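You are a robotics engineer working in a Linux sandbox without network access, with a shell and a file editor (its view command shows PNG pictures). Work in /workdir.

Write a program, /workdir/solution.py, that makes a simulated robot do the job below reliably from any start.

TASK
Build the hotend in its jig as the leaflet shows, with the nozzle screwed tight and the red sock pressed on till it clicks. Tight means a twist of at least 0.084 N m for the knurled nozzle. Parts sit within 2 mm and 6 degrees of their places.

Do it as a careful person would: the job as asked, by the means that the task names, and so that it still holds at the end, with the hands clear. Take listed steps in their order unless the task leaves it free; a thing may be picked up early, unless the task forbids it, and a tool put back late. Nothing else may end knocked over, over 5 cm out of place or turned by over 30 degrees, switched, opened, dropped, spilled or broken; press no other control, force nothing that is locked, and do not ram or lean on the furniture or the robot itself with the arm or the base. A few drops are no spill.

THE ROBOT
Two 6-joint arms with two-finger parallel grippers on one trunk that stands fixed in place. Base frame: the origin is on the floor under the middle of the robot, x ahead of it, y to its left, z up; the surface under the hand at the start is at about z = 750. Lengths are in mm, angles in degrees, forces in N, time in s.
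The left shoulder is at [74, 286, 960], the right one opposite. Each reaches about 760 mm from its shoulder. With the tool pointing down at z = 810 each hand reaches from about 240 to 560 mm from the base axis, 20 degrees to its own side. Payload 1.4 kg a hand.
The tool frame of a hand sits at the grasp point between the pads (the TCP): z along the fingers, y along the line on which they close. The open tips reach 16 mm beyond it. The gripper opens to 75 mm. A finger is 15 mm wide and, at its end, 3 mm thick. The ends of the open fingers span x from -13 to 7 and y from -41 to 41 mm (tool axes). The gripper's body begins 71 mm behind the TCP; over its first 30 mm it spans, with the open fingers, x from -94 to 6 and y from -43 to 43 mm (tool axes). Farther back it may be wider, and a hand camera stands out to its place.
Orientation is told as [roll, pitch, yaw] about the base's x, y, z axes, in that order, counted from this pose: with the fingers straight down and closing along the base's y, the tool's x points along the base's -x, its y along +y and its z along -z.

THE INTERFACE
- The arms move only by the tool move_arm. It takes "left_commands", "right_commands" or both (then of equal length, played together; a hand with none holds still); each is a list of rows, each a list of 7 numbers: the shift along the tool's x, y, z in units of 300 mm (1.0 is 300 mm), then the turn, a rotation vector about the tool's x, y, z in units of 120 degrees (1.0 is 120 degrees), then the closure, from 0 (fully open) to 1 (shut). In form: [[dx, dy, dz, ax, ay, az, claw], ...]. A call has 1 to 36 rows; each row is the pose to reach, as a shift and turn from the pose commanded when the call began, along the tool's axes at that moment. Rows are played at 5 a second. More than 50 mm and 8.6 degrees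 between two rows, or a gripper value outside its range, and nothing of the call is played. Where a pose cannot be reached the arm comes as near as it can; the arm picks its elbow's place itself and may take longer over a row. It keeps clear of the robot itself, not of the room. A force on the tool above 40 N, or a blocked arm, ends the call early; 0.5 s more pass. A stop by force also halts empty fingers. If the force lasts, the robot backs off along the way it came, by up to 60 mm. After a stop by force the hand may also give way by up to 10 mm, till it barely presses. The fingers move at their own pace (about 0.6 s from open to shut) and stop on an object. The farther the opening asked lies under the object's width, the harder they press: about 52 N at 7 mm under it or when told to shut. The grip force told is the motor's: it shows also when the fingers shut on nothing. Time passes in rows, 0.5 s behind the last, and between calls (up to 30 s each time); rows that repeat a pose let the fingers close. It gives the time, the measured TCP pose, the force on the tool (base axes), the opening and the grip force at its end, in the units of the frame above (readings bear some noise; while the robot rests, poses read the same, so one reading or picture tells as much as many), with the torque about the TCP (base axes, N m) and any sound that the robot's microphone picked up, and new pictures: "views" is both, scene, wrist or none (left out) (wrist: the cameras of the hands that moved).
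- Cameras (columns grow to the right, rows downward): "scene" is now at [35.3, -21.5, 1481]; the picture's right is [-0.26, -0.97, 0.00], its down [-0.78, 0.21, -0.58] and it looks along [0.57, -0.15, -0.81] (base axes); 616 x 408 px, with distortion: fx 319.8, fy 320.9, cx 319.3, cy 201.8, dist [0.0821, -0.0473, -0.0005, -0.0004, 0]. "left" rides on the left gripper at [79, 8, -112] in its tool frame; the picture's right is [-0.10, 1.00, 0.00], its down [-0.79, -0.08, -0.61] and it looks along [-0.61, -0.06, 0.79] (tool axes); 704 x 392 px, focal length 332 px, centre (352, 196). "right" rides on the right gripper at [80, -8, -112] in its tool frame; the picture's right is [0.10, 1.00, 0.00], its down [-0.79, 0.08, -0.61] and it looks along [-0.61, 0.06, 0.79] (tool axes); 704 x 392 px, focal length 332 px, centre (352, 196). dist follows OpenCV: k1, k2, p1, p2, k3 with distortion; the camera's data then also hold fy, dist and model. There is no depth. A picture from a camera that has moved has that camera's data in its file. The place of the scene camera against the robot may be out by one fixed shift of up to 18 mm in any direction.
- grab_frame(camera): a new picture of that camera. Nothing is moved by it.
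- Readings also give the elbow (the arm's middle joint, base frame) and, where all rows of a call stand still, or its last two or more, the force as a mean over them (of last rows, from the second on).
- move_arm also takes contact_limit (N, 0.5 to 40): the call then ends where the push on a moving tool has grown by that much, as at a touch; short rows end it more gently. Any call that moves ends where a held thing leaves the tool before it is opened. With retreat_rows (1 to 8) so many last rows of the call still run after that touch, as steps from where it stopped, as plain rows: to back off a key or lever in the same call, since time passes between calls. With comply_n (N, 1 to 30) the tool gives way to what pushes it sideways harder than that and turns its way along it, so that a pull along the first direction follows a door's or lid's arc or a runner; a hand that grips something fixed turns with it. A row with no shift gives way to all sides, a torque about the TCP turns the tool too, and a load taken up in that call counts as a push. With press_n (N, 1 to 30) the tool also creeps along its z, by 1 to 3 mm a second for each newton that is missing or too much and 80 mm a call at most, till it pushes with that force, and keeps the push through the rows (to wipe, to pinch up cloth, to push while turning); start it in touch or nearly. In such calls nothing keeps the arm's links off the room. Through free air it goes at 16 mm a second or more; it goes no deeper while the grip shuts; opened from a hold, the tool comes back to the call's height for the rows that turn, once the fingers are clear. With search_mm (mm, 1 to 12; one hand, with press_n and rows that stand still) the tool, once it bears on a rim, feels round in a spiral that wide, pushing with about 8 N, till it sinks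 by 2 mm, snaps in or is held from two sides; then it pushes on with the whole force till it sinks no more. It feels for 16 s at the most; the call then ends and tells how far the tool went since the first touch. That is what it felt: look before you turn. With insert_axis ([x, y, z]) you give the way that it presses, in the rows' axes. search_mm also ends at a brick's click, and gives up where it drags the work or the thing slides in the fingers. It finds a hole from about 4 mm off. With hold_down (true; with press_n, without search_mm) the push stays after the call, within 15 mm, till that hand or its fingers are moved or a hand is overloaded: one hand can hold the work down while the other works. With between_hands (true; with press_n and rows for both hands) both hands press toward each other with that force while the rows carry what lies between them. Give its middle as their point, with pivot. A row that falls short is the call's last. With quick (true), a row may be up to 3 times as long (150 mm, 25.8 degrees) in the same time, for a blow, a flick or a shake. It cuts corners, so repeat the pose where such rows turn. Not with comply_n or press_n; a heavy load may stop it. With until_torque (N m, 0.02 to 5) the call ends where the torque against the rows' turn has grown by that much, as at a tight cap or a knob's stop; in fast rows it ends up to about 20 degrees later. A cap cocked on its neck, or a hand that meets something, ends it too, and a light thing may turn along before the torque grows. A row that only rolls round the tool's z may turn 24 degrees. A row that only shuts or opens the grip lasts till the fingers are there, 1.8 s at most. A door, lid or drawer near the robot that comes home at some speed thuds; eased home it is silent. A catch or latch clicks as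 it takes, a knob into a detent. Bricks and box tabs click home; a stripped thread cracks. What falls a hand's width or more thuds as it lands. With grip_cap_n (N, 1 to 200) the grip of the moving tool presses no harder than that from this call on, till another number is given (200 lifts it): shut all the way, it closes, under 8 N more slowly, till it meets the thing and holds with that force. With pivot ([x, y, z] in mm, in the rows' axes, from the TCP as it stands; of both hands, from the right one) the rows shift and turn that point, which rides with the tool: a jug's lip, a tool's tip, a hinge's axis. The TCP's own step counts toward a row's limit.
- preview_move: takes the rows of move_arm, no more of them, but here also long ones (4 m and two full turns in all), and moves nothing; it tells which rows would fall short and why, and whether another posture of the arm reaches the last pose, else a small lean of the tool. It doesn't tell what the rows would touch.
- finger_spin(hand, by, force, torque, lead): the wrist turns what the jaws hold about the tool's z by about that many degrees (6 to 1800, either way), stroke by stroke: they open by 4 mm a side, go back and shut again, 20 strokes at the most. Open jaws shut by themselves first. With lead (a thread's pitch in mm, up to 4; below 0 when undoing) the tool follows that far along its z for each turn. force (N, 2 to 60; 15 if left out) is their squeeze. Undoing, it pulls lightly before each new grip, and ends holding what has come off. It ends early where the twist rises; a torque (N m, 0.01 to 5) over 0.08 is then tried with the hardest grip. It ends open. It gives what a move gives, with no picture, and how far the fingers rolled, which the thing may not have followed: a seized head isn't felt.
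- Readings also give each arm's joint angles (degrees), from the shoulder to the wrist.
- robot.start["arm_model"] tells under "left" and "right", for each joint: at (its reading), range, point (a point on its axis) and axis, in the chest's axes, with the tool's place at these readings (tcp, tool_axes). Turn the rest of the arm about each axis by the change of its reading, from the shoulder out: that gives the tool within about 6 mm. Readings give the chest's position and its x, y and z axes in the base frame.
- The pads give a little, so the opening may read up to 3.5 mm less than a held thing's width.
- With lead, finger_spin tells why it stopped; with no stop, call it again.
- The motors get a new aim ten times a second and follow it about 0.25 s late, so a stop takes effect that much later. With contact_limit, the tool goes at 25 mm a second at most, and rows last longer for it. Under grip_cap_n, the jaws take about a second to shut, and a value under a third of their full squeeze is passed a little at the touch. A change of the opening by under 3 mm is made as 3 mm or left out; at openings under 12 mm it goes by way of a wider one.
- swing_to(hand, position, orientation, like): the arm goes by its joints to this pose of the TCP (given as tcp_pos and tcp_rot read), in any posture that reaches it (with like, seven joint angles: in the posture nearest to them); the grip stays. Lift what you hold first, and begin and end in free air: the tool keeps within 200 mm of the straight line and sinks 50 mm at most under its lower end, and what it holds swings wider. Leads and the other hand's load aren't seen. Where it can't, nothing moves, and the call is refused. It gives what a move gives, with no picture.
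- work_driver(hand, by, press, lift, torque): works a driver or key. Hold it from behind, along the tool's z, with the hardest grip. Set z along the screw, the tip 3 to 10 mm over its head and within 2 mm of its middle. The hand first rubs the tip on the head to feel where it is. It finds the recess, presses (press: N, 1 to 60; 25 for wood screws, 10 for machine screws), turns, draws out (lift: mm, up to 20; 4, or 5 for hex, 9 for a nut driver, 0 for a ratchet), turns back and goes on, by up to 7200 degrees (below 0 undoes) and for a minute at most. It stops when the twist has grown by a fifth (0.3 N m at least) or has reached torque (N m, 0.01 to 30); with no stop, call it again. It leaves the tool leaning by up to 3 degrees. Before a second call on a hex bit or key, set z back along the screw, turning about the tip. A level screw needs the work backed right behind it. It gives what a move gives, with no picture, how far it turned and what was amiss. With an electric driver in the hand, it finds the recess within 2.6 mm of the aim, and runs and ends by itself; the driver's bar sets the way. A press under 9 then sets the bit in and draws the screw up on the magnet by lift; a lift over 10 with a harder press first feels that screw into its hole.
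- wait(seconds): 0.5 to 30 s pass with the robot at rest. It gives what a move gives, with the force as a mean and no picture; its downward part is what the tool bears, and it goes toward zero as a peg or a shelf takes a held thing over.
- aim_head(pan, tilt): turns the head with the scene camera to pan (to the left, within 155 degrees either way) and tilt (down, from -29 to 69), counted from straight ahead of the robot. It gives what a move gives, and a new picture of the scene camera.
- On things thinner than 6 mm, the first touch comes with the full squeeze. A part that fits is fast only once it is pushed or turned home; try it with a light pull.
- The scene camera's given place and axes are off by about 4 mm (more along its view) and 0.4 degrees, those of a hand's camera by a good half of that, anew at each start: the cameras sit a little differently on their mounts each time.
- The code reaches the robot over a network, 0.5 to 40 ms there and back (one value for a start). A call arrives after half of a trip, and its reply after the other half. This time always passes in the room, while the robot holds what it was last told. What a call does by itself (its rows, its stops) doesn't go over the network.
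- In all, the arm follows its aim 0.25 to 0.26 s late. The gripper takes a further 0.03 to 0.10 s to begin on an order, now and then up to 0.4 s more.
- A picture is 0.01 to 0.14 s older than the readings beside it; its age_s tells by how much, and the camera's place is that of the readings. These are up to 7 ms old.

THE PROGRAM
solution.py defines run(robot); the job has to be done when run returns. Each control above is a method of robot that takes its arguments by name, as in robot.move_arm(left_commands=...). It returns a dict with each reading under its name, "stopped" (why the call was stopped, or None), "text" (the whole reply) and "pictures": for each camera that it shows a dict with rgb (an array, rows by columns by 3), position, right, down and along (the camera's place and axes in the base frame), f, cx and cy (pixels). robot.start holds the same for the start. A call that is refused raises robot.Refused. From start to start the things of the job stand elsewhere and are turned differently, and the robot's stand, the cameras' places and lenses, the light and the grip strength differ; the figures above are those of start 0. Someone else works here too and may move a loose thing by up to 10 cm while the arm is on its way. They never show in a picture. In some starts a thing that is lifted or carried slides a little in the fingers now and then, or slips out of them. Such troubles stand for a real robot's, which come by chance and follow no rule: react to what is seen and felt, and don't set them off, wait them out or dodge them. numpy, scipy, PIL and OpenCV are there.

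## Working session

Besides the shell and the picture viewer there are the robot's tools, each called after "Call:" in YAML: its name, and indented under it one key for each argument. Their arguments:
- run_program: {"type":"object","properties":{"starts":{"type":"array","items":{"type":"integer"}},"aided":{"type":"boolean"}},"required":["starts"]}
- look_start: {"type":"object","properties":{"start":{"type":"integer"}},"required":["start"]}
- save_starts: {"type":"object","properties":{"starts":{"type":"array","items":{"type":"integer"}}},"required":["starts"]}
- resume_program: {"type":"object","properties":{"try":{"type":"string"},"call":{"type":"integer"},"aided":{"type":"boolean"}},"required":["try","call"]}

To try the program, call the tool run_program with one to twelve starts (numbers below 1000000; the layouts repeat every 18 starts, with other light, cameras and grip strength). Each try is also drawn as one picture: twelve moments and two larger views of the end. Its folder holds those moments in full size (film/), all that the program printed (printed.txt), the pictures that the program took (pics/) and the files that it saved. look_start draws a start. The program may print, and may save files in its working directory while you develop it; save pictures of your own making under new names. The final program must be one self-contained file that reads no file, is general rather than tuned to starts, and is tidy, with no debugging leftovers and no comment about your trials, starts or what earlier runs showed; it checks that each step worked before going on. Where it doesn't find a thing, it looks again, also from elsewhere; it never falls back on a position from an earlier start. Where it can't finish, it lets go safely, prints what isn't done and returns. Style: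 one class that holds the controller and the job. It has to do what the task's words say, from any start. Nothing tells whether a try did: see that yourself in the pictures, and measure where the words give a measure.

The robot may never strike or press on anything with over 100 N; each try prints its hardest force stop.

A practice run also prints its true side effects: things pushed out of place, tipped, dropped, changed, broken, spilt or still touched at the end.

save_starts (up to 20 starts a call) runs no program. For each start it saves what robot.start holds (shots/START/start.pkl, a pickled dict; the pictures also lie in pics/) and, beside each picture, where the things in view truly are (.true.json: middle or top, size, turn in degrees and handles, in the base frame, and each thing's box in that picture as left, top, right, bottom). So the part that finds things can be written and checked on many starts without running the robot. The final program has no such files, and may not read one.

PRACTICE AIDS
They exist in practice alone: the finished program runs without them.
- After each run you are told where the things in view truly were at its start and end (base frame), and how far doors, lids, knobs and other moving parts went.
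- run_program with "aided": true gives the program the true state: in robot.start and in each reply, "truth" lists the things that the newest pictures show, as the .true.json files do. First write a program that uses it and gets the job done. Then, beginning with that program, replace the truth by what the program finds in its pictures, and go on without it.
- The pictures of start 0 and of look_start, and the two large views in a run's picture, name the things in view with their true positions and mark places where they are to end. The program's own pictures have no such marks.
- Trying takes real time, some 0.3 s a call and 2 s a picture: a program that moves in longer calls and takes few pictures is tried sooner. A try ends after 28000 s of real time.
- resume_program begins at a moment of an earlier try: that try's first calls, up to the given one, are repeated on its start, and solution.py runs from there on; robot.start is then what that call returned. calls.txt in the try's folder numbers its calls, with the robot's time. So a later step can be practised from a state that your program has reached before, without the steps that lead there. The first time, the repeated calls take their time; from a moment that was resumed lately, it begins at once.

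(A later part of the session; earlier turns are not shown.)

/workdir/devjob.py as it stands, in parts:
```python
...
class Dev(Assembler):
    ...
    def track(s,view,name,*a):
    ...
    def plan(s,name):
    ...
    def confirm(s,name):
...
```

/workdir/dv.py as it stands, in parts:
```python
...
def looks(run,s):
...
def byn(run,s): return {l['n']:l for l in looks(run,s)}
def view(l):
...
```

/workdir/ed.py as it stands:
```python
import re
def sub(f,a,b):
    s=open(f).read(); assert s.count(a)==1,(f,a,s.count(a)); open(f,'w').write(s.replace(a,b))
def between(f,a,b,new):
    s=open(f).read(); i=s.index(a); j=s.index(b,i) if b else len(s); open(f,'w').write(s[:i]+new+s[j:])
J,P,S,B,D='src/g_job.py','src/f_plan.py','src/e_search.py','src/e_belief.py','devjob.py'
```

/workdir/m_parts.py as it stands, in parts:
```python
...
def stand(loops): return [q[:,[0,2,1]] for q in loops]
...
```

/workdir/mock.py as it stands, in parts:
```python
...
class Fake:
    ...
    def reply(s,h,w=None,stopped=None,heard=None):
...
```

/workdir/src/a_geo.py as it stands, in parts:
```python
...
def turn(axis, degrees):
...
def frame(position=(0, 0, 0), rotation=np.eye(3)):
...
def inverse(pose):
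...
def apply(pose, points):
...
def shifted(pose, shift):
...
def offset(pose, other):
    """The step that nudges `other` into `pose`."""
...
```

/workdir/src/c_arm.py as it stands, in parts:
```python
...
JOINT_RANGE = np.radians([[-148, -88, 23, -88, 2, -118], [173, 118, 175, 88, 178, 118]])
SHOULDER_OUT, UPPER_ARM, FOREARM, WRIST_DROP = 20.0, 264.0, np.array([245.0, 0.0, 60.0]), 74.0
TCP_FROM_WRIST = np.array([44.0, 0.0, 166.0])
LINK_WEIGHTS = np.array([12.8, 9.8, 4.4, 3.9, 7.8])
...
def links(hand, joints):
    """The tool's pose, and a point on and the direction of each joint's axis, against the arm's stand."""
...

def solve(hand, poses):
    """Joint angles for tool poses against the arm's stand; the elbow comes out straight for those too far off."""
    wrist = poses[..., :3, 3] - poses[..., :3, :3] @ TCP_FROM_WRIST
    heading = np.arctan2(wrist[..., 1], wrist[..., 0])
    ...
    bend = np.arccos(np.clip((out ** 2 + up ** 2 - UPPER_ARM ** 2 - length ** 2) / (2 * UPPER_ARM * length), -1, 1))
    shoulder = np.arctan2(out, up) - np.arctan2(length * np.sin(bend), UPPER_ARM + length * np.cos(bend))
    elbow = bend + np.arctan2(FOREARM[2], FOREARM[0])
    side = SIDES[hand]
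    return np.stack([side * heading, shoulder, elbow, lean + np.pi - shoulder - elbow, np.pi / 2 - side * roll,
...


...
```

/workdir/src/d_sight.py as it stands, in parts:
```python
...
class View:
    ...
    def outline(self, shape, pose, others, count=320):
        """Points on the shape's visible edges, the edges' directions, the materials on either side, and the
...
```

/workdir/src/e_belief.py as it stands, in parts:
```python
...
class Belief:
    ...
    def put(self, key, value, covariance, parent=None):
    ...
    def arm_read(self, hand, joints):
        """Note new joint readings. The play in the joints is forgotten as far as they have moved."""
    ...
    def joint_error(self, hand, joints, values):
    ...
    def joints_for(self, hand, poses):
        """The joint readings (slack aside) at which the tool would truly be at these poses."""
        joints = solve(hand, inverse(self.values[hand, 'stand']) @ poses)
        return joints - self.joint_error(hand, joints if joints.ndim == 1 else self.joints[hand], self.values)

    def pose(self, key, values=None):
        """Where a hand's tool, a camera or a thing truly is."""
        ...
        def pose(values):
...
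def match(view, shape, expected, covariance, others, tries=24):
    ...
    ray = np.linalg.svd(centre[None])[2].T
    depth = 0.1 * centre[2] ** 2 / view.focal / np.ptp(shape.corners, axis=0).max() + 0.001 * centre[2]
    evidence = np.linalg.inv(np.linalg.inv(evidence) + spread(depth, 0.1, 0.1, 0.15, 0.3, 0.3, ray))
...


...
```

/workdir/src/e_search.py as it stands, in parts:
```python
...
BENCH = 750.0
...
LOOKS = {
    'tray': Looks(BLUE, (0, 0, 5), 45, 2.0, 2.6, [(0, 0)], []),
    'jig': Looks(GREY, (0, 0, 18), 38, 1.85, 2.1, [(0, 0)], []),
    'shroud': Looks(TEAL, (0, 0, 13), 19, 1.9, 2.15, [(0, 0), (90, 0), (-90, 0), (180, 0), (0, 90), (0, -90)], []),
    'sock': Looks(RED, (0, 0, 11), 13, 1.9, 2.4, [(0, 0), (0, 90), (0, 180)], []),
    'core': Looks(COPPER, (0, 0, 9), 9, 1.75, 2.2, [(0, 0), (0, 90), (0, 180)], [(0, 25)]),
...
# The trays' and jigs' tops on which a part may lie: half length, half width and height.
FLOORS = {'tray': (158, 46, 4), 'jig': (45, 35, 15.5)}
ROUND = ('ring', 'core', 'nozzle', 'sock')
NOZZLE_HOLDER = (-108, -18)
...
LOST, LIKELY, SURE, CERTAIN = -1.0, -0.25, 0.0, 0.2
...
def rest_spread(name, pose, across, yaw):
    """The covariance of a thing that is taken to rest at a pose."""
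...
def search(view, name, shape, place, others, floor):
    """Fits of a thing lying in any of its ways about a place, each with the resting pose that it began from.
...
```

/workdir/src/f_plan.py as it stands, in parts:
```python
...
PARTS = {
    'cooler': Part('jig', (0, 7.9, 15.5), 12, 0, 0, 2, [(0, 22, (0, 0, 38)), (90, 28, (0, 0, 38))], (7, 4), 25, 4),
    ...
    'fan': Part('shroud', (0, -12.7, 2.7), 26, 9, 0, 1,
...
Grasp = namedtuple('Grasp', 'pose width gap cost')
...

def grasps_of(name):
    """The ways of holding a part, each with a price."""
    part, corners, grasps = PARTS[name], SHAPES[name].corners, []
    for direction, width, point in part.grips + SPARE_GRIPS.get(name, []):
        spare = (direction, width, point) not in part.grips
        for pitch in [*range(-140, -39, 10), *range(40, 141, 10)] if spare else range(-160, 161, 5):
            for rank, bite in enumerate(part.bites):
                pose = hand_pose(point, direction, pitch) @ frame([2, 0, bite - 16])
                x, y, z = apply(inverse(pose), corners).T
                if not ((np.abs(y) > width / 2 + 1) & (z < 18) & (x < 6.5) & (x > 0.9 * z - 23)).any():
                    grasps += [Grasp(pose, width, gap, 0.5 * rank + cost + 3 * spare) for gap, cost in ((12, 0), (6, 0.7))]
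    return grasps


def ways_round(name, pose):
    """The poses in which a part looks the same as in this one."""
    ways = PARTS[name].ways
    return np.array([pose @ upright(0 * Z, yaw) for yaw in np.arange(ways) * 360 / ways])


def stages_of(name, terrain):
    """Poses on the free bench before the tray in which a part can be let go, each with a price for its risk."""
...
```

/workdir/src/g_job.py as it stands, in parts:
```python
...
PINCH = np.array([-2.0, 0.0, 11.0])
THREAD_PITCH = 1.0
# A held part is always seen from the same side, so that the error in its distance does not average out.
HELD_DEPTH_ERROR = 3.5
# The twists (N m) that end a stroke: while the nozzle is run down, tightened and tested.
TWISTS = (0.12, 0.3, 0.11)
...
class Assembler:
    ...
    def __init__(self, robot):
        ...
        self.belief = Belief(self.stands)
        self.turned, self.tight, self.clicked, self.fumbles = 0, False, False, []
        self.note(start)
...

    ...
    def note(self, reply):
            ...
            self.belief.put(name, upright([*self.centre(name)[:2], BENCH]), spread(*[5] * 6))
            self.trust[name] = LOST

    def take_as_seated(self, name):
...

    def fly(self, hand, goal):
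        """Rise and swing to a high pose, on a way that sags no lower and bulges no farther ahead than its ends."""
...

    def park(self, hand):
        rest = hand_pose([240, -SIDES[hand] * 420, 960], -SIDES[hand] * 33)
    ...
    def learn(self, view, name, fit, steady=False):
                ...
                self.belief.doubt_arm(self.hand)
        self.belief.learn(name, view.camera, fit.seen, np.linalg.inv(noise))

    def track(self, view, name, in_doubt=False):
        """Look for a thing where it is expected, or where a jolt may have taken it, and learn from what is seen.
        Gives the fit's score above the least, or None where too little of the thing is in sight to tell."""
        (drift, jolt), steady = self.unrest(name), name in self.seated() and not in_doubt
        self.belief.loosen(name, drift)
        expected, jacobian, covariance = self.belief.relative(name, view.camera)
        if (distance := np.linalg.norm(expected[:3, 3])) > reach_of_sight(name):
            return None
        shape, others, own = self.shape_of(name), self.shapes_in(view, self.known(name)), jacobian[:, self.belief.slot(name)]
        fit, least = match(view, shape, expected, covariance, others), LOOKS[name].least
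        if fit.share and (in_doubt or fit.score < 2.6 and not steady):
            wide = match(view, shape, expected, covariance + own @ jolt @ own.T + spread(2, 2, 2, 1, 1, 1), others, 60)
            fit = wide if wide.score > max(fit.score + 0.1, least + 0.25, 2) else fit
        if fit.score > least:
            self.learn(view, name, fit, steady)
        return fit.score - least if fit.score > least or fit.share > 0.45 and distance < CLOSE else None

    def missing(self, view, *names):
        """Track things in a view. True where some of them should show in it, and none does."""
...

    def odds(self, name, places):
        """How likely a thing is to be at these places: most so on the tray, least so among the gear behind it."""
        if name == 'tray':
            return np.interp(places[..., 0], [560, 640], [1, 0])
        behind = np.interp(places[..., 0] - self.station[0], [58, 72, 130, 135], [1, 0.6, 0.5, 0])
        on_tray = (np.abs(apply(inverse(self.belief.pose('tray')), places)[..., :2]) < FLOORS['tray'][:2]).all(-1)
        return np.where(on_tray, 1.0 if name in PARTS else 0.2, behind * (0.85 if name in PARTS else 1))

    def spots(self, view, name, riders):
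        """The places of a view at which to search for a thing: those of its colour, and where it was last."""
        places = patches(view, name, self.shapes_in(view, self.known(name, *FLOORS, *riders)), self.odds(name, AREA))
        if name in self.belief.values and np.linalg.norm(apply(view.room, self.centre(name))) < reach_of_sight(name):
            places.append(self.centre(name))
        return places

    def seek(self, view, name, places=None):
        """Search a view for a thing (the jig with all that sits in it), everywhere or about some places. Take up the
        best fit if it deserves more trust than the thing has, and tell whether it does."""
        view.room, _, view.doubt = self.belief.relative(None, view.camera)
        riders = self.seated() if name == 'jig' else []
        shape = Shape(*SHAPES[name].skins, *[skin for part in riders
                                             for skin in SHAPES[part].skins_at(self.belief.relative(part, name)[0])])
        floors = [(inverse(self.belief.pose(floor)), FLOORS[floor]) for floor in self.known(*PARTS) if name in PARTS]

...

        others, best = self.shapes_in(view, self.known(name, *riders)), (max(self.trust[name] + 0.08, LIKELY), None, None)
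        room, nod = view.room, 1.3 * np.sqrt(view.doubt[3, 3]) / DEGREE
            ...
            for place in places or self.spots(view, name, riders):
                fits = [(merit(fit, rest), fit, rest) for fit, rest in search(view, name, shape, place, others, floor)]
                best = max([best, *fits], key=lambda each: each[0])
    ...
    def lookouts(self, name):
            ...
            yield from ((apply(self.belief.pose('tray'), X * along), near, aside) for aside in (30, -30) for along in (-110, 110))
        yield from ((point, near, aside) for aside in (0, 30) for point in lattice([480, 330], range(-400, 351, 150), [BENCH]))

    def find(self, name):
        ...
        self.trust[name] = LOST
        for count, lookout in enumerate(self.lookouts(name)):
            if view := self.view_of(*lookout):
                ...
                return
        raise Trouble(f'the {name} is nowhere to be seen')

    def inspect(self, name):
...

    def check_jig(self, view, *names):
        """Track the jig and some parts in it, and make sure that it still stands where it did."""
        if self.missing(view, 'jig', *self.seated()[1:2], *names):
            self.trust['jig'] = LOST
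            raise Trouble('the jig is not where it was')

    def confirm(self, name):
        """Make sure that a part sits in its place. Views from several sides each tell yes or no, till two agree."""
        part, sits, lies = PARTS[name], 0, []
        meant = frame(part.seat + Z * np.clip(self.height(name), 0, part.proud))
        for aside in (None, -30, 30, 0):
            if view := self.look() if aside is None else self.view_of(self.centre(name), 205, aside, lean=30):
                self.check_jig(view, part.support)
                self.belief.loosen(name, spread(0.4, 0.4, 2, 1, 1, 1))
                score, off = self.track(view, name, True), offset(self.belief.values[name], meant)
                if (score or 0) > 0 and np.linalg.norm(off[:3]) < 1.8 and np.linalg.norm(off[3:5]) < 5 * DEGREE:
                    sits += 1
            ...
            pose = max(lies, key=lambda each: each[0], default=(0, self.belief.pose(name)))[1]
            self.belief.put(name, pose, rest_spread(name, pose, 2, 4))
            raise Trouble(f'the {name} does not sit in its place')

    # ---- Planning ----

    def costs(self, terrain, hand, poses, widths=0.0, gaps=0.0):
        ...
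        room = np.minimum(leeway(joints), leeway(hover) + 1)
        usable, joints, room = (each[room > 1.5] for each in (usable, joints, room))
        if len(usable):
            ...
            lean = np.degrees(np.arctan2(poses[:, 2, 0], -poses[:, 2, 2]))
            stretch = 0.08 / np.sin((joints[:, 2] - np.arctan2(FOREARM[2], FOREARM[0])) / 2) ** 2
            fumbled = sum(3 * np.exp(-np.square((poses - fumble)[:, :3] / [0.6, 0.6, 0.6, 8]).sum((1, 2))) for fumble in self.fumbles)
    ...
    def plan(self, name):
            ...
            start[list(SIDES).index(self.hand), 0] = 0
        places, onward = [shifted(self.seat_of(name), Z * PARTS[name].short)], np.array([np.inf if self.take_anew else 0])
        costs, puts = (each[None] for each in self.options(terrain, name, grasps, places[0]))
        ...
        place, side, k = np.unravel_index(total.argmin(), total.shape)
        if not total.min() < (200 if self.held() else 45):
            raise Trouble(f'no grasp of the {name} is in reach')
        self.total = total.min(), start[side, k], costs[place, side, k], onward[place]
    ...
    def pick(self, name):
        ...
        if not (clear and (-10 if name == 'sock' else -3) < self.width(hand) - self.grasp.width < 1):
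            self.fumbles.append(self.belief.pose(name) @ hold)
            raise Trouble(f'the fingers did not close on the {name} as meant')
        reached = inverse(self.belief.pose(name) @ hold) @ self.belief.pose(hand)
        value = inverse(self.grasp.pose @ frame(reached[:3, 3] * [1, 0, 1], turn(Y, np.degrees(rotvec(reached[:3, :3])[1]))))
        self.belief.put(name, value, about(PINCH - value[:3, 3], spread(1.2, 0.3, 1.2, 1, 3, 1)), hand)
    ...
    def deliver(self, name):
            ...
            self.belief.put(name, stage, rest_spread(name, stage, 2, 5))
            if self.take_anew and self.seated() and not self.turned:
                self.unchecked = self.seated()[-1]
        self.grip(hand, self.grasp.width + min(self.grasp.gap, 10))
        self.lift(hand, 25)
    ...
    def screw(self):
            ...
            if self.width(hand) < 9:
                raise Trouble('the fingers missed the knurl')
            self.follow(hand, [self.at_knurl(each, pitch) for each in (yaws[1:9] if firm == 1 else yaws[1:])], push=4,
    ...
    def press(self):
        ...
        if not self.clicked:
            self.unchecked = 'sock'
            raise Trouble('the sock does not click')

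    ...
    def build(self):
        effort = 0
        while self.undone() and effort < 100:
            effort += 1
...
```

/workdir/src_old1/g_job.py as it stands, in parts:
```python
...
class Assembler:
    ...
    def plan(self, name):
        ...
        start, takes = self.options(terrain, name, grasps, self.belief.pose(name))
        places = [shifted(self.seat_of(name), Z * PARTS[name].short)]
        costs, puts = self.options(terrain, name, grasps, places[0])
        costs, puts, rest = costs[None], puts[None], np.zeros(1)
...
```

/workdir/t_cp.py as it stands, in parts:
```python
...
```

View /workdir/v/a.png

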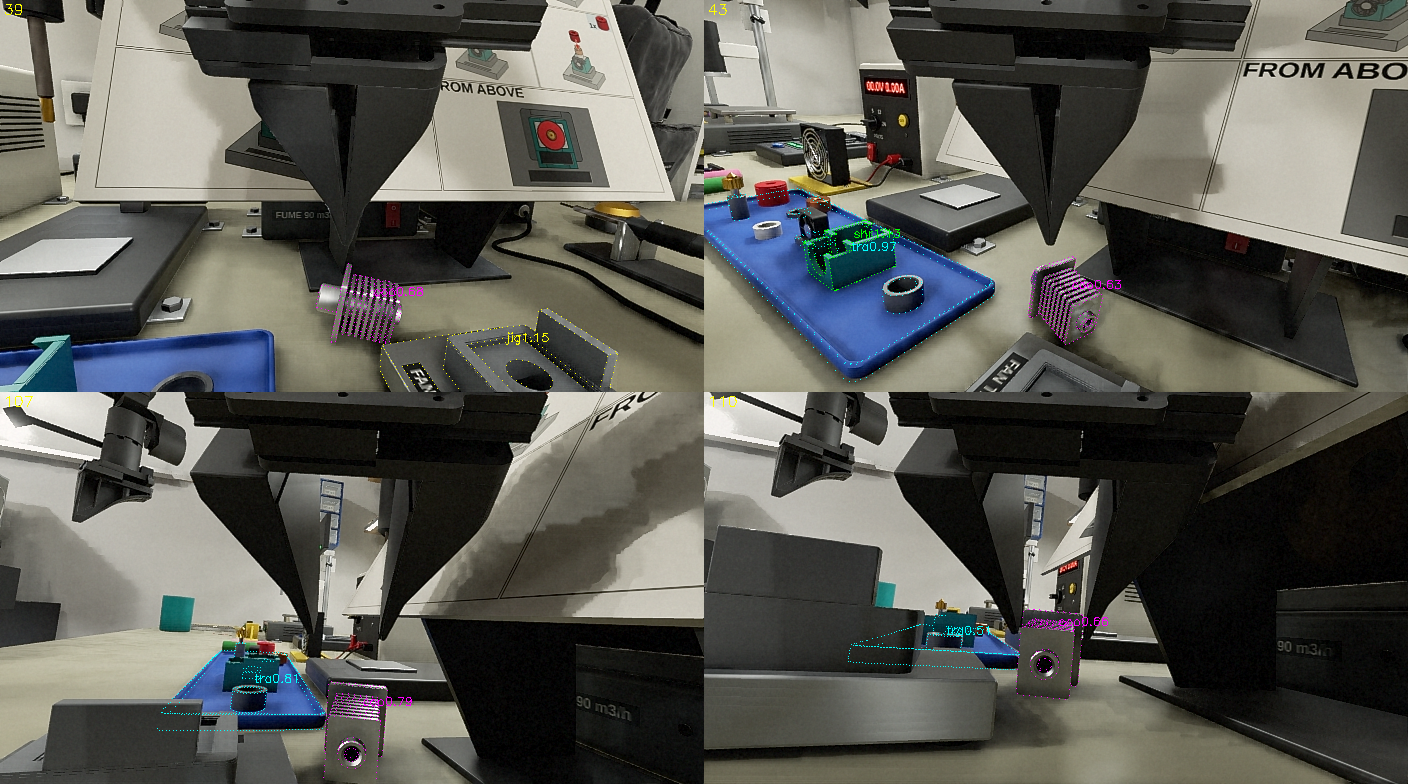

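```bash
cd /workdir && export OPENBLAS_NUM_THREADS=1
python3 - <<'E'
from dv import *
import collections
S=collections.defaultdict(list); ZE=collections.defaultdict(list)
for d in sorted(glob.glob('runs/033_start*')):
    s=d.split('start')[1]; L=pickle.load(open(d+'/looks.pkl','rb'))
    for i,l in enumerate(L):
        b=l['belief']; held=next((n for n in PARTS if b.parents.get(n) in SIDES),None)
        if held:
            for nm,sc,P in l['fits']:
                if nm==PARTS[held].support: S[nm].append((round(sc,2),s,l['n']))
            if i and not any(L[i-1]['belief'].parents.get(n) in SIDES for n in PARTS):
                pl=L[i-1]; t=pl['truth'][held]; P=[f for f in pl['fits'] if f[0]==held]
                if P:
                    c=apply(pl['belief'].pose(held),Z*SHAPES[held].corners[:,2].max()/2); ZE[held].append(round(c[2]-t['centre'][2],1))
for k,v in S.items(): v.sort(); print(k,len(v),v[:8])
for k,v in ZE.items(): print(k,' '.join('%.1f'%x for x in v))
E
python3 tab2.py 2>/dev/null | head -24 | cut -c1-200
```

```text
jig 39 [(np.float64(0.31), '56', 66), (np.float64(0.37), '56', 59), (np.float64(0.64), '56', 57), (np.float64(0.75), '59', 70), (np.float64(0.76), '59', 72), (np.float64(0.76), '71', 163), (np.float64(0.77), '59', 58), (np.float64(0.79), '59', 74)]
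cooler 55 [(np.float64(0.19), '62', 211), (np.float64(0.41), '56', 98), (np.float64(0.49), '59', 223), (np.float64(0.56), '59', 230), (np.float64(0.56), '70', 111), (np.float64(0.57), '63', 115), (np.float64(0.59), '60', 106), (np.float64(0.59), '69', 112)]
shroud 39 [(np.float64(0.71), '71', 265), (np.float64(0.73), '71', 254), (np.float64(0.73), '71', 256), (np.float64(0.76), '63', 173), (np.float64(0.77), '59', 180), (np.float64(0.78), '56', 181), (np.float64(0.78), '56', 193), (np.float64(0.78), '59', 169)]
ring 28 [(np.float64(-0.35), '63', 355), (np.float64(0.04), '63', 398), (np.float64(0.05), '71', 387), (np.float64(0.09), '63', 400), (np.float64(0.32), '71', 393), (np.float64(0.33), '56', 308), (np.float64(0.37), '59', 269), (np.float64(0.43), '56', 296)]
core 65 [(np.float64(-0.75), '63', 526), (np.float64(-0.59), '63', 523), (np.float64(-0.33), '63', 647), (np.float64(-0.29), '63', 552), (np.float64(-0.29), '63', 564), (np.float64(-0.24), '63', 730), (np.float64(-0.2), '63', 539), (np.float64(-0.14), '63', 809)]
cooler 0.4 0.4 0.6 0.8 0.4 0.2 0.1 0.1 0.2 0.1 0.1 0.8 0.3 0.3
shroud 1.9 1.5 1.2 1.6 1.1 1.0 1.0 0.9 0.8 1.7 1.0
fan 0.1 -2.0 -0.0 -0.2 -0.0 -0.0 -0.6 -0.0 -0.3 -0.2 0.5 -1.0
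ring -0.1 -0.0 -0.2 -0.3 -0.3 -0.4 0.7 0.1 0.3 -0.6 -0.5 0.4 -0.2 0.6
core 0.8 -0.0 0.3 -0.1 -0.9 -0.5 -1.4 -1.5 0.5 0.2 -0.0 -0.8 1.1 -0.3
nozzle 0.5 0.5 -0.4 0.1 0.3 -0.5 -0.1 0.4 0.6 0.3 -0.1 2.6 4.8 0.2 0.4 0.1 0.9 -0.5 -0.1 0.6 7.8
sock -0.3 -0.3 -0.3 0.5 0.3 0.2 -0.5 -0.5 0.6
0 T531,-50,-86 jig517,-348y-83 coo139,-38y12 shr62,-0y0 fan5,-0y0 rin-45,-16 cor-63,37/5 noz-108,-17 soc-136,17
1 T534,-52,-92 jig511,-311y-22 coo134,-36y-108 shr73,-10y17 fan5,0y0 rin-45,-16 cor-80,19 noz-163,-34/105 soc-137,17
2 T479,55,-90 jig445,-193y167 coo125,0y0 shr56,-17y173 fan5,0y0 rin-45,-16 cor-123,-38/5 noz-47,49/95 soc-121,14
3 T479,5,-90 jig486,-222y26 coo125,0y0 shr62,0y0 fan5,0y0 rin-45,-16 cor-68,28 noz-151,-40/93 soc-140,3
4 T529,-45,-90 jig526,-277y-102 coo130,29y-161 shr86,-23y-89 fan5,0y0 rin-45,-16 cor-111,-58 noz-153,-35/93 soc-109,21
5 T432,-49,-89 jig438,-274y163 coo125,1y0 shr62,-0y0 fan5,-0y0 rin-44,-17 cor-78,34 noz-157,50/88 soc-136,14
6 T429,105,-90 jig381,-174y-120 coo134,-59y27 shr62,0y0 fan5,0y0 rin-45,-16 cor-80,18 noz-91,54/98 soc-132,-17
7 T529,5,-90 jig485,-265y-45 coo145,-3y167 shr62,0y0 fan5,0y0 rin-45,-16 cor-78,-57/25 noz-49,28/82 soc-136,16
8 T529,5,-90 jig535,-284y-148 coo92,-56y-102 shr62,0y0 fan5,0y0 rin-45,-16 cor-181,-24/90 noz-90,-26/92 soc-136,16
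9 T479,155,-90 jig493,-93y-180 coo115,35y-109 shr62,-0y0 fan5,0y0 rin-45,-16 cor-159,-57/23 noz-52,-58/82 soc-114,17
10 T529,55,-90 jig503,-211y-128 coo79,-59y-177 shr62,0y0 fan5,0y0 rin-45,-16 cor-80,18 noz-93,-38/82 soc-130,9
11 T479,105,-90 jig478,-140y-90 coo147,19y-121 shr62,0y0 fan5,0y0 rin-45,-16 cor-132,-20 noz-97,-49/95 soc-136,16
12 T479,155,-90 jig481,-137y17 coo147,-56y-69 shr59,18y-90 fan5,0y0 rin-45,-16 cor-48,38/5 noz-123,-34/82 soc-136,16
13 T520,54,-91 jig482,-217y166 coo125,0y0 shr62,0y0 fan5,0y0 rin-46,-17 cor-85,-16 noz-123,-106/82 soc-175,19
14 T429,155,-90 jig415,-122y-136 coo118,27y-115 shr62,-0y0 fan5,0y0 rin-45,-16 cor-80,18 noz-49,56/102 soc-136,16
15 T520,1,-95 jig501,-272y-126 coo146,33y77 shr61,0y0 fan5,0y0 rin-46,-16 cor-83,57/25 noz-62,-84/82 soc-136,16
16 T466,-50,-90 jig430,-345y-22 coo145,35y110 shr62,1y0 fan5,0y0 rin-45,-16 cor-112,69 noz-91,-2/82 soc-136,16
17 T529,155,-90 jig501,-92y-177 coo208,50/98y161 shr62,0y0 fan5,0y0 rin-45,-16 cor-69,32 noz-108,-18 soc-136,16
```

```bash
cd /workdir && for s in 56 68; do n=$(grep -n "PRINT" runs/033_start$s/log.txt | head -1 | cut -d: -f1); sed -n "$((n-9)),$((n+3))p" runs/033_start$s/log.txt | sed 's/  */ /g' | cut -c1-200; echo; done; for s in 56 59 60 61 62 65 68 69 70; do grep "PLAN" runs/033_start$s/log.txt | sed 's/  */ /g; s/\[ /[/g' | awk -v s=$s 'NR%2==1{printf "%s%s:%s ", substr($2,1,3), substr($3,1,1), substr($4,2)} END{print " <-",s}'; done
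```

```text
#524 t=1124 move_ r [495.1 160.1 832.4] ypr=[ 49. -46. -1.] F=[-1 0 2] tz=0.02 w=38.1 g=0 
 #525 sock 1.01 moved [-0.1 0.2 -0.1 0.2 0.3 0.1] vs truth [14.3 -0.4 -0.2] yaw -2/82 tilt 1/0
#526 t=1127 move_ r [498.2 167.8 792.4] ypr=[ 49. -46. -1.] F=[-6 -6 1] tz=0.01 w=38.1 g=0 
#527 t=1128 move_ r [501. 169.9 794.6] ypr=[ 49. -46. -1.] F=[-4 -4 1] tz=-0.05 w=38.1 g=0 
 #528 sock 0.93 moved [ 0.1 0.1 -0.1 -0.1 0.2 -0. ] vs truth [14.4 -0.3 -0.3] yaw -2/82 tilt 1/0
#529 t=1130 move_ r [504.2 172.7 785.1] ypr=[ 49. -47. -1.] F=[-1 -1 2] tz=-0.07 w=38.1 g=0 
#530 t=1132 move_ r [499.6 168.8 772.3] ypr=[ 48. -46. -0.] F=[-1 -1 2] tz=-0.01 w=38.1 g=0 
#531 t=1133 move_ r [499.9 167.9 772.6] ypr=[ 49. -45. -0.] F=[ 1 2 -3] tz=-0.01 w=38.1 g=0 
#532 t=1134 move_ r [502.8 169.5 779.8] ypr=[ 49. -46. -1.] F=[ 0 -1 -1] tz=-0.06 w=38.1 g=0 
PRINT Setback: the fingers did not close on the sock as meant
#533 t=1135 move_ r [502.9 169. 779.4] ypr=[ 49. -46. -1.] F=[-1 0 0] tz=0.04 w=38.1 g=0 
#534 t=1136 move_ r [502.8 169.1 779.4] ypr=[ 49. -46. -1.] F=[-2 -2 0] tz=-0.03 w=48.2 g=0 
#535 t=1138 move_ r [502.2 169.2 824.3] ypr=[ 49. -46. -1.] F=[-1 0 -2] tz=0.02 w=48.2 g=0 

#258 t=487 move_ l [ 415.1 -124.2 838.8] ypr=[-54. -26. -0.] F=[-1 2 -1] tz=0.01 w=19.0 g=25 
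#259 t=488 move_ l [ 415.1 -124.2 838.9] ypr=[-54. -26. -0.] F=[0 0 0] tz=-0.01 w=30.1 g=0 
#260 t=490 move_ l [ 415.3 -124.9 865.2] ypr=[-54. -27. -0.] F=[ 0 2 -2] tz=0.01 w=30.1 g=0 
STEP nozzle check core #260
 #261 shroud 1.22 moved [-0.1 -0. 0. 0. -0. -0.1] vs truth [-1.9 -1.1 -0.4] yaw -135/-135 tilt 0/0
 #261 core 1.28 moved [-0. -0.7 -0.1 -0.2 -0.8 -0. ] vs truth [-1.2 -1.7 0. ] yaw -135/165 tilt 1/0
#262 t=494 move_ l [ 415.1 -124.5 882.4] ypr=[-54. -27. -0.] F=[-2 2 -2] tz=-0.01 w=30.1 g=0 
#263 t=495 swing l [454. 124.7 937.4] ypr=[-27. -19. -1.] F=[-7 2 -2] tz=0.05 w=27.0 g=0 stopped (left hand): the force on the tool passed its limit at 40 N (the readings are from after the stop); the
SEATED core ring est [0. 0. 0.] true [ 0.7 7.8 824. ] 816.0 tilt 0 yaw -60.0
PRINT Setback: the arm was stopped: stopped (left hand): the force on the tool passed its limit at 40 N (the readings are from after the stop); the commanded pose is now the measured one
#264 t=496 move_ l [453.7 123.6 937.3] ypr=[-27. -19. -1.] F=[-4 1 0] tz=0.03 w=30.1 g=0 
#265 t=497 move_ l [450.8 121.6 936.2] ypr=[-27. -19. -2.] F=[-6 2 -1] tz=-0.01 w=40.2 g=0 
STEP nozzle check core #265

coor:3.8 shrr:5.3 fanr:6.8 fanr:3.9 rinr:6.8 corl:8.1 nozl:10.4 nozr:5.6 socr:6.1 socl:5.2  <- 56
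coor:3.8 shrr:6.3 fanr:4.7 rinr:4. corr:4.9 nozl:12.4 nozr:5.6 socr:4.  <- 59
coor:3.5 shrr:5.1 fanr:4.2 rinr:5.6 corl:6.3 nozl:12.1 nozr:6.4 socl:4.6  <- 60
coor:3.8 shrr:5.2 fanr:4.2 rinr:6. corr:4.7 nozl:11.1 nozr:5.7 socr:5.6  <- 61
coor:4.2 shrr:5.8 fanr:4.5 rinr:7.2 corl:13. corr:4.3 nozl:14.4 nozr:5.9 socr:5.9  <- 62
coor:4.2 shrr:5.8 fanr:5. rinl:8.2 rinr:4.9 corl:6.7 nozl:12.7 nozr:5.8 socl:5.6  <- 65
coor:4.4 shrl:5.6 fanl:4. rinl:7. corl:5.9 nozl:15.2 nozl:5.9 socl:4.3  <- 68
coor:4.4 shrr:5.3 fanr:4.2 rinr:6.5 corl:9.9 nozr:8. socr:5.9  <- 69
coor:4.4 shrr:5. fanr:3.7 rinr:4.4 corr:6.4 nozl:10.8 nozr:5.6 socr:4.2  <- 70
```

```bash
cd /workdir && cp -r src src_old5 && python3 - <<'E'
from ed import *
A='src/c_arm.py'
sub(A,'''def solve(hand, poses):
    """Joint angles for tool poses against the arm's stand; the elbow comes out straight for those too far off."""
''','''def solve(hand, poses, least_elbow=STRAIGHT):
    """Joint angles for tool poses against the arm's stand. The wrist stops short on its way to those too far off."""
''')
sub(A,'''    shoulder = np.arctan2(out, up) - np.arctan2(length * np.sin(bend), UPPER_ARM + length * np.cos(bend))
    elbow = bend + np.arctan2(FOREARM[2], FOREARM[0])
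''','''    bend = np.maximum(bend, least_elbow - STRAIGHT)
    shoulder = np.arctan2(out, up) - np.arctan2(length * np.sin(bend), UPPER_ARM + length * np.cos(bend))
    elbow = bend + STRAIGHT
''')
sub(A,'''TCP_FROM_WRIST =''','''STRAIGHT = np.arctan2(FOREARM[2], FOREARM[0])
TCP_FROM_WRIST =''')
sub(B,'''        joints = solve(hand, inverse(self.values[hand, 'stand']) @ poses)
        return joints - self.joint_error(hand, joints if joints.ndim == 1 else self.joints[hand], self.values)
''','''        error = self.joint_error(hand, self.joints[hand], self.values)
        joints = solve(hand, inverse(self.values[hand, 'stand']) @ poses, JOINT_RANGE[0, 2] + error[2])
        return joints - (self.joint_error(hand, joints, self.values) if joints.ndim == 1 else error)
''')
sub(B,'''depth = 0.1 * centre[2] ** 2 / view.focal / np.ptp(shape.corners, axis=0).max() + 0.001 * centre[2]''',
 '''depth = 0.3 * centre[2] ** 2 / view.focal / np.ptp(outline[0], axis=0).max() + 0.001 * centre[2]''')
# routes
between(J,'    def fly(self','    def park(self','''    def route(self, hand, start, goal, splits=2):
        """The poses to swing through so that the hand sags no lower and bulges no farther ahead than at the ends."""
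        joints = np.linspace(*solve(hand, inverse(self.stands[hand]) @ np.array([start, goal])), 13)
        poses = np.array([self.stands[hand] @ links(hand, each)[0] for each in joints])
        faults = np.c_[overreach(self.station, hull(hand, poses, joints)), -poses[:, 2, 3]]
        faults = np.maximum(faults - faults[[0, -1]].max(0), 0)
        k = (faults @ [1, 0.4]).argmax()
        if not splits or faults[k] @ [1, 0.4] < 4:
            return [goal]
        via = shifted(poses[k], [-1.3 * faults[k, 0] - 15, 0, 1.3 * faults[k, 1]])
        return self.route(hand, start, via, splits - 1) + self.route(hand, via, goal, splits - 1)

    def fly(self, hand, goal):
        """Rise, and swing to a high pose."""
        here = self.belief.pose(hand)
        if np.linalg.norm(offset(above := self.aloft(hand, here), here)) > 10:
            self.line(hand, above, 25)
        for pose in self.route(hand, self.belief.pose(hand), goal):
            self.swing(hand, pose)

''')
sub(J,'''        usable, joints, room = (each[room > 1.5] for each in (usable, joints, room))''','''        usable, joints, hover, room = (each[room > 1.5] for each in (usable, joints, hover, room))''')
sub(J,'''stretch = 0.08 / np.sin((joints[:, 2] - np.arctan2(FOREARM[2], FOREARM[0])) / 2) ** 2''','''stretch = 0.08 / np.sin((hover[:, 2] - STRAIGHT) / 2) ** 2''')
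# floor
sub(J,'''        self.belief.learn(name, view.camera, fit.seen, np.linalg.inv(noise))

''','''        self.belief.learn(name, view.camera, fit.seen, np.linalg.inv(noise))
        if name in PARTS and not self.belief.parents[name]:
            self.ground(name)

    def floor(self, points):
        """The height of what lies under points: the bench, the tray's floor or the jig's base."""
        tops = [(np.abs(apply(inverse(self.belief.pose(name)), points)[..., :2]) < FLOORS[name][:2]).all(-1) * FLOORS[name][2]
                for name in self.known(*PARTS)]
        return BENCH + np.max([0 * points[..., 0], *tops], 0)

    def ground(self, name):
        """Learn from the fact that a loose part touches the floor with its lowest corner."""
        pose = self.belief.pose(name)
        corners = apply(pose, SHAPES[name].corners)
        gaps = corners[:, 2] - self.floor(corners)
        if abs(gaps.min()) < 8:
            rise = np.r_[Z, np.cross(corners[gaps.argmin()] - pose[:3, 3], Z)]
            self.belief.learn(name, None, shifted(pose, -Z * gaps.min()), np.outer(rise, rise) / 0.5 ** 2)

''')
between(J,'''        floors = [(inverse(self.belief.pose(floor))''','''        others, best = self.shapes_in''','''        floor = self.floor if name in PARTS else lambda point: BENCH

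''')
sub(J,'''fits = [(merit(fit, rest), fit, rest) for fit, rest in search(view, name, shape, place, others, floor)]''',
 '''fits = [(self.merit(name, fit, rest), fit, rest) for fit, rest in search(view, name, shape, place, others, floor)]''')
between(J,'    def odds(self','    def spots(self','''    def odds(self, name, places):
        """How likely a thing is to be at these places: most so on the tray, least so among the gear behind it."""
        if name == 'tray':
            return np.interp(places[..., 0], [560, 640], [1, 0])
        x, y = np.moveaxis(places[..., :2] - self.station[:2], -1, 0)
        free = np.interp(x, [58, 72, 130, 135], [1, 0.6, 0.5, 0])
        for near, _, right, left, top in GEAR:
            free = free * ((top < 20) | (x < near + 10) | (y < right) | (y > left))
        on_tray = (np.abs(apply(inverse(self.belief.pose('tray')), places)[..., :2]) < FLOORS['tray'][:2]).all(-1)
        return np.where(on_tray, 1.0 if name in PARTS else 0.2, free * (0.85 if name in PARTS else 1))

    def merit(self, name, fit, rest):
        """The trust that a fit deserves, given where and how it has the thing lie."""
        centre = apply(rest, LOOKS[name].centre)
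        beside_holder = np.linalg.norm(apply(inverse(self.belief.pose('tray')), centre)[:2] - NOZZLE_HOLDER) > 10 if name == 'nozzle' else False
        if not (odds := self.odds(name, centre)) or beside_holder and rest[2, 2] > 0.9:
            return LOST
        toppled = name != 'nozzle' and rest[2, 2] < 0.8
        letdowns = sum(other == name and np.linalg.norm(place - centre) < 30 for other, place in self.letdowns)
        return fit.score - LOOKS[name].par - 0.5 * (1 - odds) - 0.15 * (toppled + min(letdowns, 2))

''')
sub(J,"self.turned, self.tight, self.clicked, self.fumbles = 0, False, False, []","self.turned, self.tight, self.clicked, self.fumbles, self.letdowns = 0, False, False, [], []")
sub(J,'''        yield from ((point, near, aside) for aside in (0, 30) for point in lattice([480, 330], range(-400, 351, 150), [BENCH]))
''','''        last = self.centre(name) if name in self.belief.values else self.station
        points = sorted(lattice([480, 330], range(-400, 351, 150), [BENCH]), key=lambda point: np.linalg.norm(point - last))
        yield from ((point, near, aside) for aside in (0, 30) for point in points)
''')
sub(J,'''        for count, lookout in enumerate(self.lookouts(name)):''','''        for count, lookout in enumerate(list(self.lookouts(name))):''')
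sub(J,'''        raise Trouble(f'the {name} is nowhere to be seen')
''','''        self.letdowns = []
        raise Trouble(f'the {name} is nowhere to be seen')

    def distrust(self, name):
        """Have a part searched for anew, with less faith in the place at which it seemed to be."""
        self.trust[name] = LOST
        self.letdowns.append((name, self.centre(name)))
''')
sub(J,'''        self.trust[name] = LOST
        raise Trouble(f'the {name} is not where it seemed to be')''','''        self.distrust(name)
        raise Trouble(f'the {name} is not where it seemed to be')''')
sub(J,'''        if not total.min() < (200 if self.held() else 45):
''','''        if not total.min() < (200 if self.held() else 55):
            if not self.held():
                self.distrust(name)
''')
sub(J,'''            self.fumbles.append(self.belief.pose(name) @ hold)
''','''            self.fumbles.append(self.belief.pose(name) @ hold)
            if self.width(hand) < 3:
                self.distrust(name)
''')
# order and supports
sub(J,'''        places, onward = [shifted(self.seat_of(name), Z * PARTS[name].short)], np.array([np.inf if self.take_anew else 0])''',
'''        places = [shifted(self.seat_of(name), Z * PARTS[name].short)]
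        onward = np.array([np.inf if self.take_anew or name != self.undone()[0] else 0])''')
between(J,'    def check_jig(self','    def confirm(self','''    def check_jig(self, view, *names):
        """Track the jig and some parts in it, and make sure that it still stands where it did. Gives what isn't seen."""
        scores = {name: self.track(view, name) for name in dict.fromkeys(('jig', *self.seated()[1:2], *names))}
        unseen = [name for name, score in scores.items() if score is not None and score < -0.1]
        if unseen and all(score is None or name in unseen for name, score in scores.items()):
            self.trust['jig'] = LOST
            raise Trouble('the jig is not where it was')
        return unseen

    def recheck(self):
        """Have the topmost part checked once more, after something went wrong above it."""
        self.unchecked = self.seated()[-1] if self.seated() and not self.clicked else None

''')
sub(J,'''np.linalg.norm(off[:3]) < 1.8 and''','''np.linalg.norm(off[:3] / [1.8, 1.8, 1.8 + part.proud]) < 1 and''')
sub(J,'''            self.belief.put(name, pose, rest_spread(name, pose, 2, 4))
''','''            self.belief.put(name, pose, rest_spread(name, pose, 2, 4))
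            self.turned, self.tight = (0, False) if name == 'nozzle' else (self.turned, self.tight)
            if not self.turned:
                self.recheck()
''')
sub(J,'''            if self.take_anew and self.seated() and not self.turned:
                self.unchecked = self.seated()[-1]
''','''            if self.take_anew and not self.turned:
                self.recheck()
''')
sub(J,'''            self.check_jig(view, part.support)
            unseen, shift''','''            if part.support in self.check_jig(view, part.support) and slip > 2 and part.support in self.seated()[-1:]:
                self.recheck()
                raise Trouble(f'the {part.support} is not seen in its place')
            unseen, shift''')
sub(J,'''                raise Trouble('the fingers missed the knurl')''','''                self.recheck()
                raise Trouble('the fingers missed the knurl')''')
sub(J,'''            self.unchecked = 'sock'
''','''            self.recheck()
''')
sub(J,'''        effort = 0
        while self.undone() and effort < 100:''','''        effort = 0
        while self.undone() and effort < MOST_EFFORT and self.reply['time'] < MOST_TIME:''')
sub(J,'''THREAD_PITCH = 1.0
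''','''THREAD_PITCH = 1.0
# The job is given up after so much effort (1 a step, 5 a step that fails) or time (s).
MOST_EFFORT, MOST_TIME = 120, 3600
''')
# axial grips
between(P,'def grasps_of(name)','def ways_round','''def grasps_of(name):
    """The ways of holding a part, each with a price: by its grips, by its spare grips, and from end to end."""
    part, corners, grasps = PARTS[name], SHAPES[name].corners, []
    holds = [(hand_pose(point, direction, pitch), width, 0)
             for direction, width, point in part.grips for pitch in range(-160, 161, 5)]
    holds += [(hand_pose(point, direction, side * pitch), width, 3)
              for direction, width, point in SPARE_GRIPS.get(name, []) for pitch in range(40, 141, 10) for side in (1, -1)]
    if name not in SPARE_GRIPS:
        length = corners[:, 2].max()
        holds += [(frame(Z * length / 2, turn(X, side * 90)) @ hand_pose(0 * Z, 0, pitch), length, 3)
                  for pitch in range(0, 360 // part.ways, 10) for side in (1, -1)]
    for hold, width, price in holds:
        for rank, bite in enumerate(part.bites):
            pose = hold @ frame([2, 0, bite - 16])
            x, y, z = apply(inverse(pose), corners).T
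            if not ((np.abs(y) > width / 2 + 1) & (z < 18) & (x < 6.5) & (x > 0.9 * z - 23)).any():
                grasps += [Grasp(pose, width, gap, price + 0.5 * rank + cost) for gap, cost in ((12, 0), (6, 0.7))]
    return grasps


''')
sub(S,"FLOORS = {'tray': (158, 46, 4)","FLOORS = {'tray': (157, 45, 4)")
E
export OPENBLAS_NUM_THREADS=1; cat t_p.py; cat t_n.py; python3 - <<'E'
from t_cp import *
import time
for run,s,n,name in ((33,71,103,'cooler'),(33,63,266,'core'),(33,64,39,'cooler'),(33,62,None,'core')):
    if n is None: continue
    import t_n
    j=t_n.job(byn(run,s)[n]); j.letdowns=[]; j.tight=j.clicked=False; t=time.process_time()
    r=j.plan(name); print(s,name,r[0],np.array(j.total),r[1].width,r[1].gap,ypr(r[2]),ypr(r[3]),None if r[4] is None else r[4][:3,3],round(time.process_time()-t))
j=load(33,68,260); h='left'; rest=hand_pose([240,420,960],33); st=j.aloft(h,j.belief.pose(h))
print(st[:3,3],[p[:3,3] for p in j.route(h,st,rest)])
j=load(33,63,298); a=j.aloft(h,j.belief.pose(h)); q=j.belief.joints_for(h,a); print(a[:3,3],np.degrees(q),(j.belief.values[h,'stand']@links(h,q+j.belief.joint_error(h,q,j.belief.values))[0])[:3,3])
E
```

```text
"plan for a part from the last logged look before it is picked: python3 t_p.py NAME RUN START ..."
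from t_n import *
e=lambda T:Rotation.from_matrix(T[:3,:3]@DOWN).as_euler('ZYX',degrees=True).round()
name=sys.argv[1]; ims=[]
for run,st in zip(sys.argv[2::2],sys.argv[3::2]):
    txt=open(f'runs/{int(run):03d}_start{st}/log.txt').read().split('\n'); k=next(i for i,l in enumerate(txt) if l.startswith('PLAN '+name))
    import re
    n=next(int(m.group(1)) for l in txt[k::-1] if (m:=re.match(r'\s*#(\d+)',l))); L=looks(run,st); i=next(i for i,l in enumerate(L) if l['n']>n)
    j=job(L[i]); j.station=job(L[11]).station; j.take_anew=False; j.fumbles=[]; ims.append(show(L[i-1],2,crop=(232,60,472,250)))
    for rep in range(2):
        t=time.time(); r=j.plan(name); hold=inverse(j.belief.pose(name))@r[2]; q=j.belief.joints_for(r[0],r[2])
        print(st,r[0],np.round(j.total,1),f'w{r[1].width}+{r[1].gap}',e(r[2]),'tip',apply(hold,[0,0,16]).round(1),'J3',int(np.degrees(q[2])),'stage' if r[4] is not None else '',f'{time.time()-t:.0f}s',flush=True); j.fumbles.append(r[2])
grid(ims,3)
from dv import *
import sys
def job(l):
    j=Assembler.__new__(Assembler); j.belief=copy.deepcopy(l['belief']); j.trust=dict(l['trust']); j.hand=l['hand']; j.reply={j.hand+'_width':l['width']}; j.station=j.centre('tray') if 'tray' in j.belief.values else X*400; j.surveyed=True; j.fumbles=[]; j.stands={k:frame([60,-300*SIDES[k],959.8]) for k in SIDES}; return j
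if __name__=='__main__':
    L=byn(30,5)
    for n in L:
        l=L[n]
        if not (20<n<308) or 'nozzle' not in l['seen']: continue
        j=job(l); v=view(l); t=np.array(l['truth']['nozzle']['centre'])
        if j.trust['tray']<SURE or j.held(): continue
        j.track(v,'tray'); v.room,_,v.doubt=j.belief.relative(None,v.camera)
        d=np.linalg.norm(apply(v.room,t))
        if d>310: continue
        head=t+[12,0,0]; j.trust['nozzle']=LOST
        P=patches(v,'nozzle',j.shapes_in(v,j.known('nozzle',*FLOORS)),j.odds('nozzle',AREA))
        r=j.seek(v,'nozzle',[head+[2,-1,0]])
        print(n,int(d),[int(np.linalg.norm((p-head)[:2])) for p in P],'direct',r,round(j.trust['nozzle'],2))Traceback (most recent call last):
  File "<stdin>", line 7, in <module>
  File "/workdir/src/g_job.py", line 551, in plan
    onward = np.array([np.inf if self.take_anew or name != self.undone()[0] else 0])
                                 ^^^^^^^^^^^^^^
AttributeError: 'Assembler' object has no attribute 'take_anew'
```

```bash
cd /workdir && export OPENBLAS_NUM_THREADS=1; sed -i 's/j.fumbles=\[\]; j.stands/j.fumbles=[]; j.letdowns=[]; j.take_anew=j.tight=j.clicked=False; j.turned=0; j.stands/' t_n.py; python3 - <<'E'
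from t_cp import *
import time,t_n
for run,s,n,name in ((33,71,103,'cooler'),(33,63,266,'core'),(33,64,39,'cooler')):
    L=byn(run,s); j=t_n.job(L[n]); t=time.process_time()
    r=j.plan(name); print(s,name,r[0],np.array(j.total),r[1].width,r[1].gap,ypr(r[2]),ypr(r[3]),None if r[4] is None else r[4][:3,3],round(time.process_time()-t))
j=load(33,68,260); h='left'; rest=hand_pose([240,420,960],33); st=j.aloft(h,j.belief.pose(h))
print(st[:3,3],[p[:3,3] for p in j.route(h,st,rest)])
j=load(33,63,298); a=j.aloft(h,j.belief.pose(h)); q=j.belief.joints_for(h,a); print(a[:3,3],np.degrees(q),(j.belief.values[h,'stand']@links(h,q+j.belief.joint_error(h,q,j.belief.values))[0])[:3,3])
for n in PARTS: print(n,len(grasps_of(n)),sum(g.cost>=3 for g in grasps_of(n)),end='; ')
E
cat t_r.py
```

```text
71 cooler right [22.   1.8  3.  10.7] 47.6 12 [-28. -49.  12.] [-34.  40.  10.] [337.8  61.3 766.8] 4
63 core left [8.3 0.4 0.5 4.4] 20 12 [-14. -20.   3.] [-140.    5.    0.] [320. -40. 750.] 5
64 cooler right [12.5  1.9  2.6  3.8] 28 6 [ 97. -48.  -2.] [-70.  50.   0.] [320. -40. 750.] 4
[ 415.3 -124.9  880. ] [array([379. , 127.5, 925.3]), array([240., 420., 960.])]
[489.7 -90.5 880. ] [  55.4   72.6   23.    73.5  118.8 -105.5] [487.  -86.5 879. ]
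cooler 482 144; shroud 872 352; fan 1328 288; ring 268 8; core 268 8; nozzle 476 216; sock 268 8; "can every resting pose be brought to the seat?"
from t_n import *
import random
L=byn(30,3); l=L[max(n for n in L if n<=545)]; e=lambda T:Rotation.from_matrix(T[:3,:3]@DOWN).as_euler('ZYX',degrees=True).round()
for name in sys.argv[1:]:
    for rest in LOOKS[name].rests[1:]:
        for yaw in (1,5):
            j=job(l); j.take_anew=False; j.fumbles=[]
            for k in list(PARTS)[list(PARTS).index(name)+1:]: j.trust[k]=LOST
            R=resting(name,rest,30); j.belief.put(name,shifted(R[yaw%len(R)],[400,-90,750]),spread(*[1]*6)); out=[]
            try:
                for hop in range(4):
                    r=j.plan(name); out.append(f'{j.total[0]:.0f}({j.total[1]:.0f},{j.total[2]:.0f})w{r[1].width}')
                    if r[4] is None: break
                    j.belief.put(name,r[4],spread(*[1]*6))
            except Trouble as t: out.append('NONE')
            print(name,rest,yaw,*out,flush=True)
```

```bash
cd /workdir && export OPENBLAS_NUM_THREADS=1; cat > t_rep.py <<'E'
"replay the looks before each pick with the present filter; z and distance-along-ray errors against the truth"
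from t_n import *
def err(j,l,name): return apply(j.belief.pose(name),Z*SHAPES[name].corners[:,2].max()/2)-l['truth'][name]['centre']
run=int(sys.argv[1]); name=sys.argv[2]
for s in sys.argv[3:]:
    L=looks(run,s); out=[]
    for i,l in enumerate(L):
        if i>5 and l['belief'].parents.get(name) in SIDES and L[i-1]['belief'].parents.get(name) is None:
            j=job(L[i-4]); 
            for m in L[i-4:i]:
                for h in SIDES: j.belief.arm_read(h,m['belief'].joints[h])
                j.belief.slack,j.belief.flex,j.hand=dict(m['belief'].slack),dict(m['belief'].flex),m['hand']; v=view(m)
                for nm in dict.fromkeys(f[0] for f in m['fits']):
                    if nm in j.belief.values: j.track(v,nm)
            old=job(L[i-1]); old.belief=copy.deepcopy(L[i-1]['belief']); P=[f for f in L[i-1]['fits'] if f[0]==name][-1][2]
            eo=apply(old.belief.pose((old.hand,'camera'))@P,Z*SHAPES[name].corners[:,2].max()/2)-L[i-1]['truth'][name]['centre']
            T=j.belief.pose(name)
            print(s,l['n'],'old',eo.round(1),'new',err(j,L[i-1],name).round(1),'tilt %.0f/%d'%(np.degrees(np.arccos(T[2,2])),L[i-1]['truth'][name]['tilt']),flush=True)
E
(python3 t_rep.py 33 nozzle 71 69 56 59 60 > /tmp/a.txt 2>&1 &  python3 t_rep.py 33 nozzle 61 62 65 68 70 > /tmp/b.txt 2>&1; python3 t_rep.py 33 core 63 62 69 >> /tmp/b.txt 2>&1; wait); cat /tmp/a.txt /tmp/b.txt
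```

```text
71 423 old [2.3 5.8 5. ] new [2.9 6.9 0.7] tilt 3/0
69 286 old [-8.9  1.7  0.7] new [-9.3  1.4 -0.4] tilt 83/82
56 340 old [13.5 -2.   0.7] new [13.  -2.4  1.2] tilt 99/94
56 371 old [11.3  0.3 -0.4] new [11.5  0.1  0. ] tilt 81/82
59 307 old [ 0.2 -0.5 -0.3] new [ 1.4 -1.  -3.1] tilt 86/88
59 341 old [-3.  -0.3 -0.3] new [-2.5 -0.2 -0.4] tilt 82/82
60 287 old [ 0.3 -9.6  1.2] new [  0.1 -10.1  -0.2] tilt 84/82
60 320 old [-3.2 -5.3 -0.6] new [-3.5 -5.3 -0.5] tilt 83/82
61 301 old [-3.9 -2.   1.4] new [-3.  -1.  -0.3] tilt 82/82
61 333 old [-7.1 -0.2 -0.1] new [-7.  -1.1 -0.2] tilt 82/82
62 316 old [ 6.1 -0.8  0.5] new [6.4 0.1 0.1] tilt 91/92
62 345 old [ 5.8 -4.1  0.1] new [ 5.3 -4.3 -0.4] tilt 84/82
65 315 old [18.7 -4.  -0.1] new [18.6 -4.3 -0.2] tilt 94/94
65 346 old [13.5 -4.3 -0.4] new [14.2 -4.1 -0.4] tilt 84/82
68 294 old [-5.3  2.5  0.2] new [-5.6  3.   0.6] tilt 104/104
68 330 old [-5.  -3.3  0.5] new [-5.4 -4.1  0. ] tilt 86/82
70 294 old [-3.6 -2.3 -0.7] new [-3.  -1.9 -0.5] tilt 83/82
70 330 old [-5.8 -3.4  1. ] new [-6.1 -4.1 -0.2] tilt 82/82
63 281 old [-7.9 11.8 -1.8] new [-7.4 11.6 -0.7] tilt 25/24
63 351 old [ 4.1  6.  -0.4] new [3.7 6.3 0. ] tilt 87/90
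63 394 old [ 1.8  8.7 -0.1] new [1.9 8.7 0.4] tilt 4/0
62 242 old [ 4.8  2.3 -0.9] new [ 4.9  3.5 -0.3] tilt 89/90
62 274 old [ 5.4 -1.  -1.4] new [ 5.4 -1.1 -0.2] tilt 1/0
69 238 old [-6.   0.4 -0.7] new [-5.6  0.8 -0.6] tilt 24/25
```

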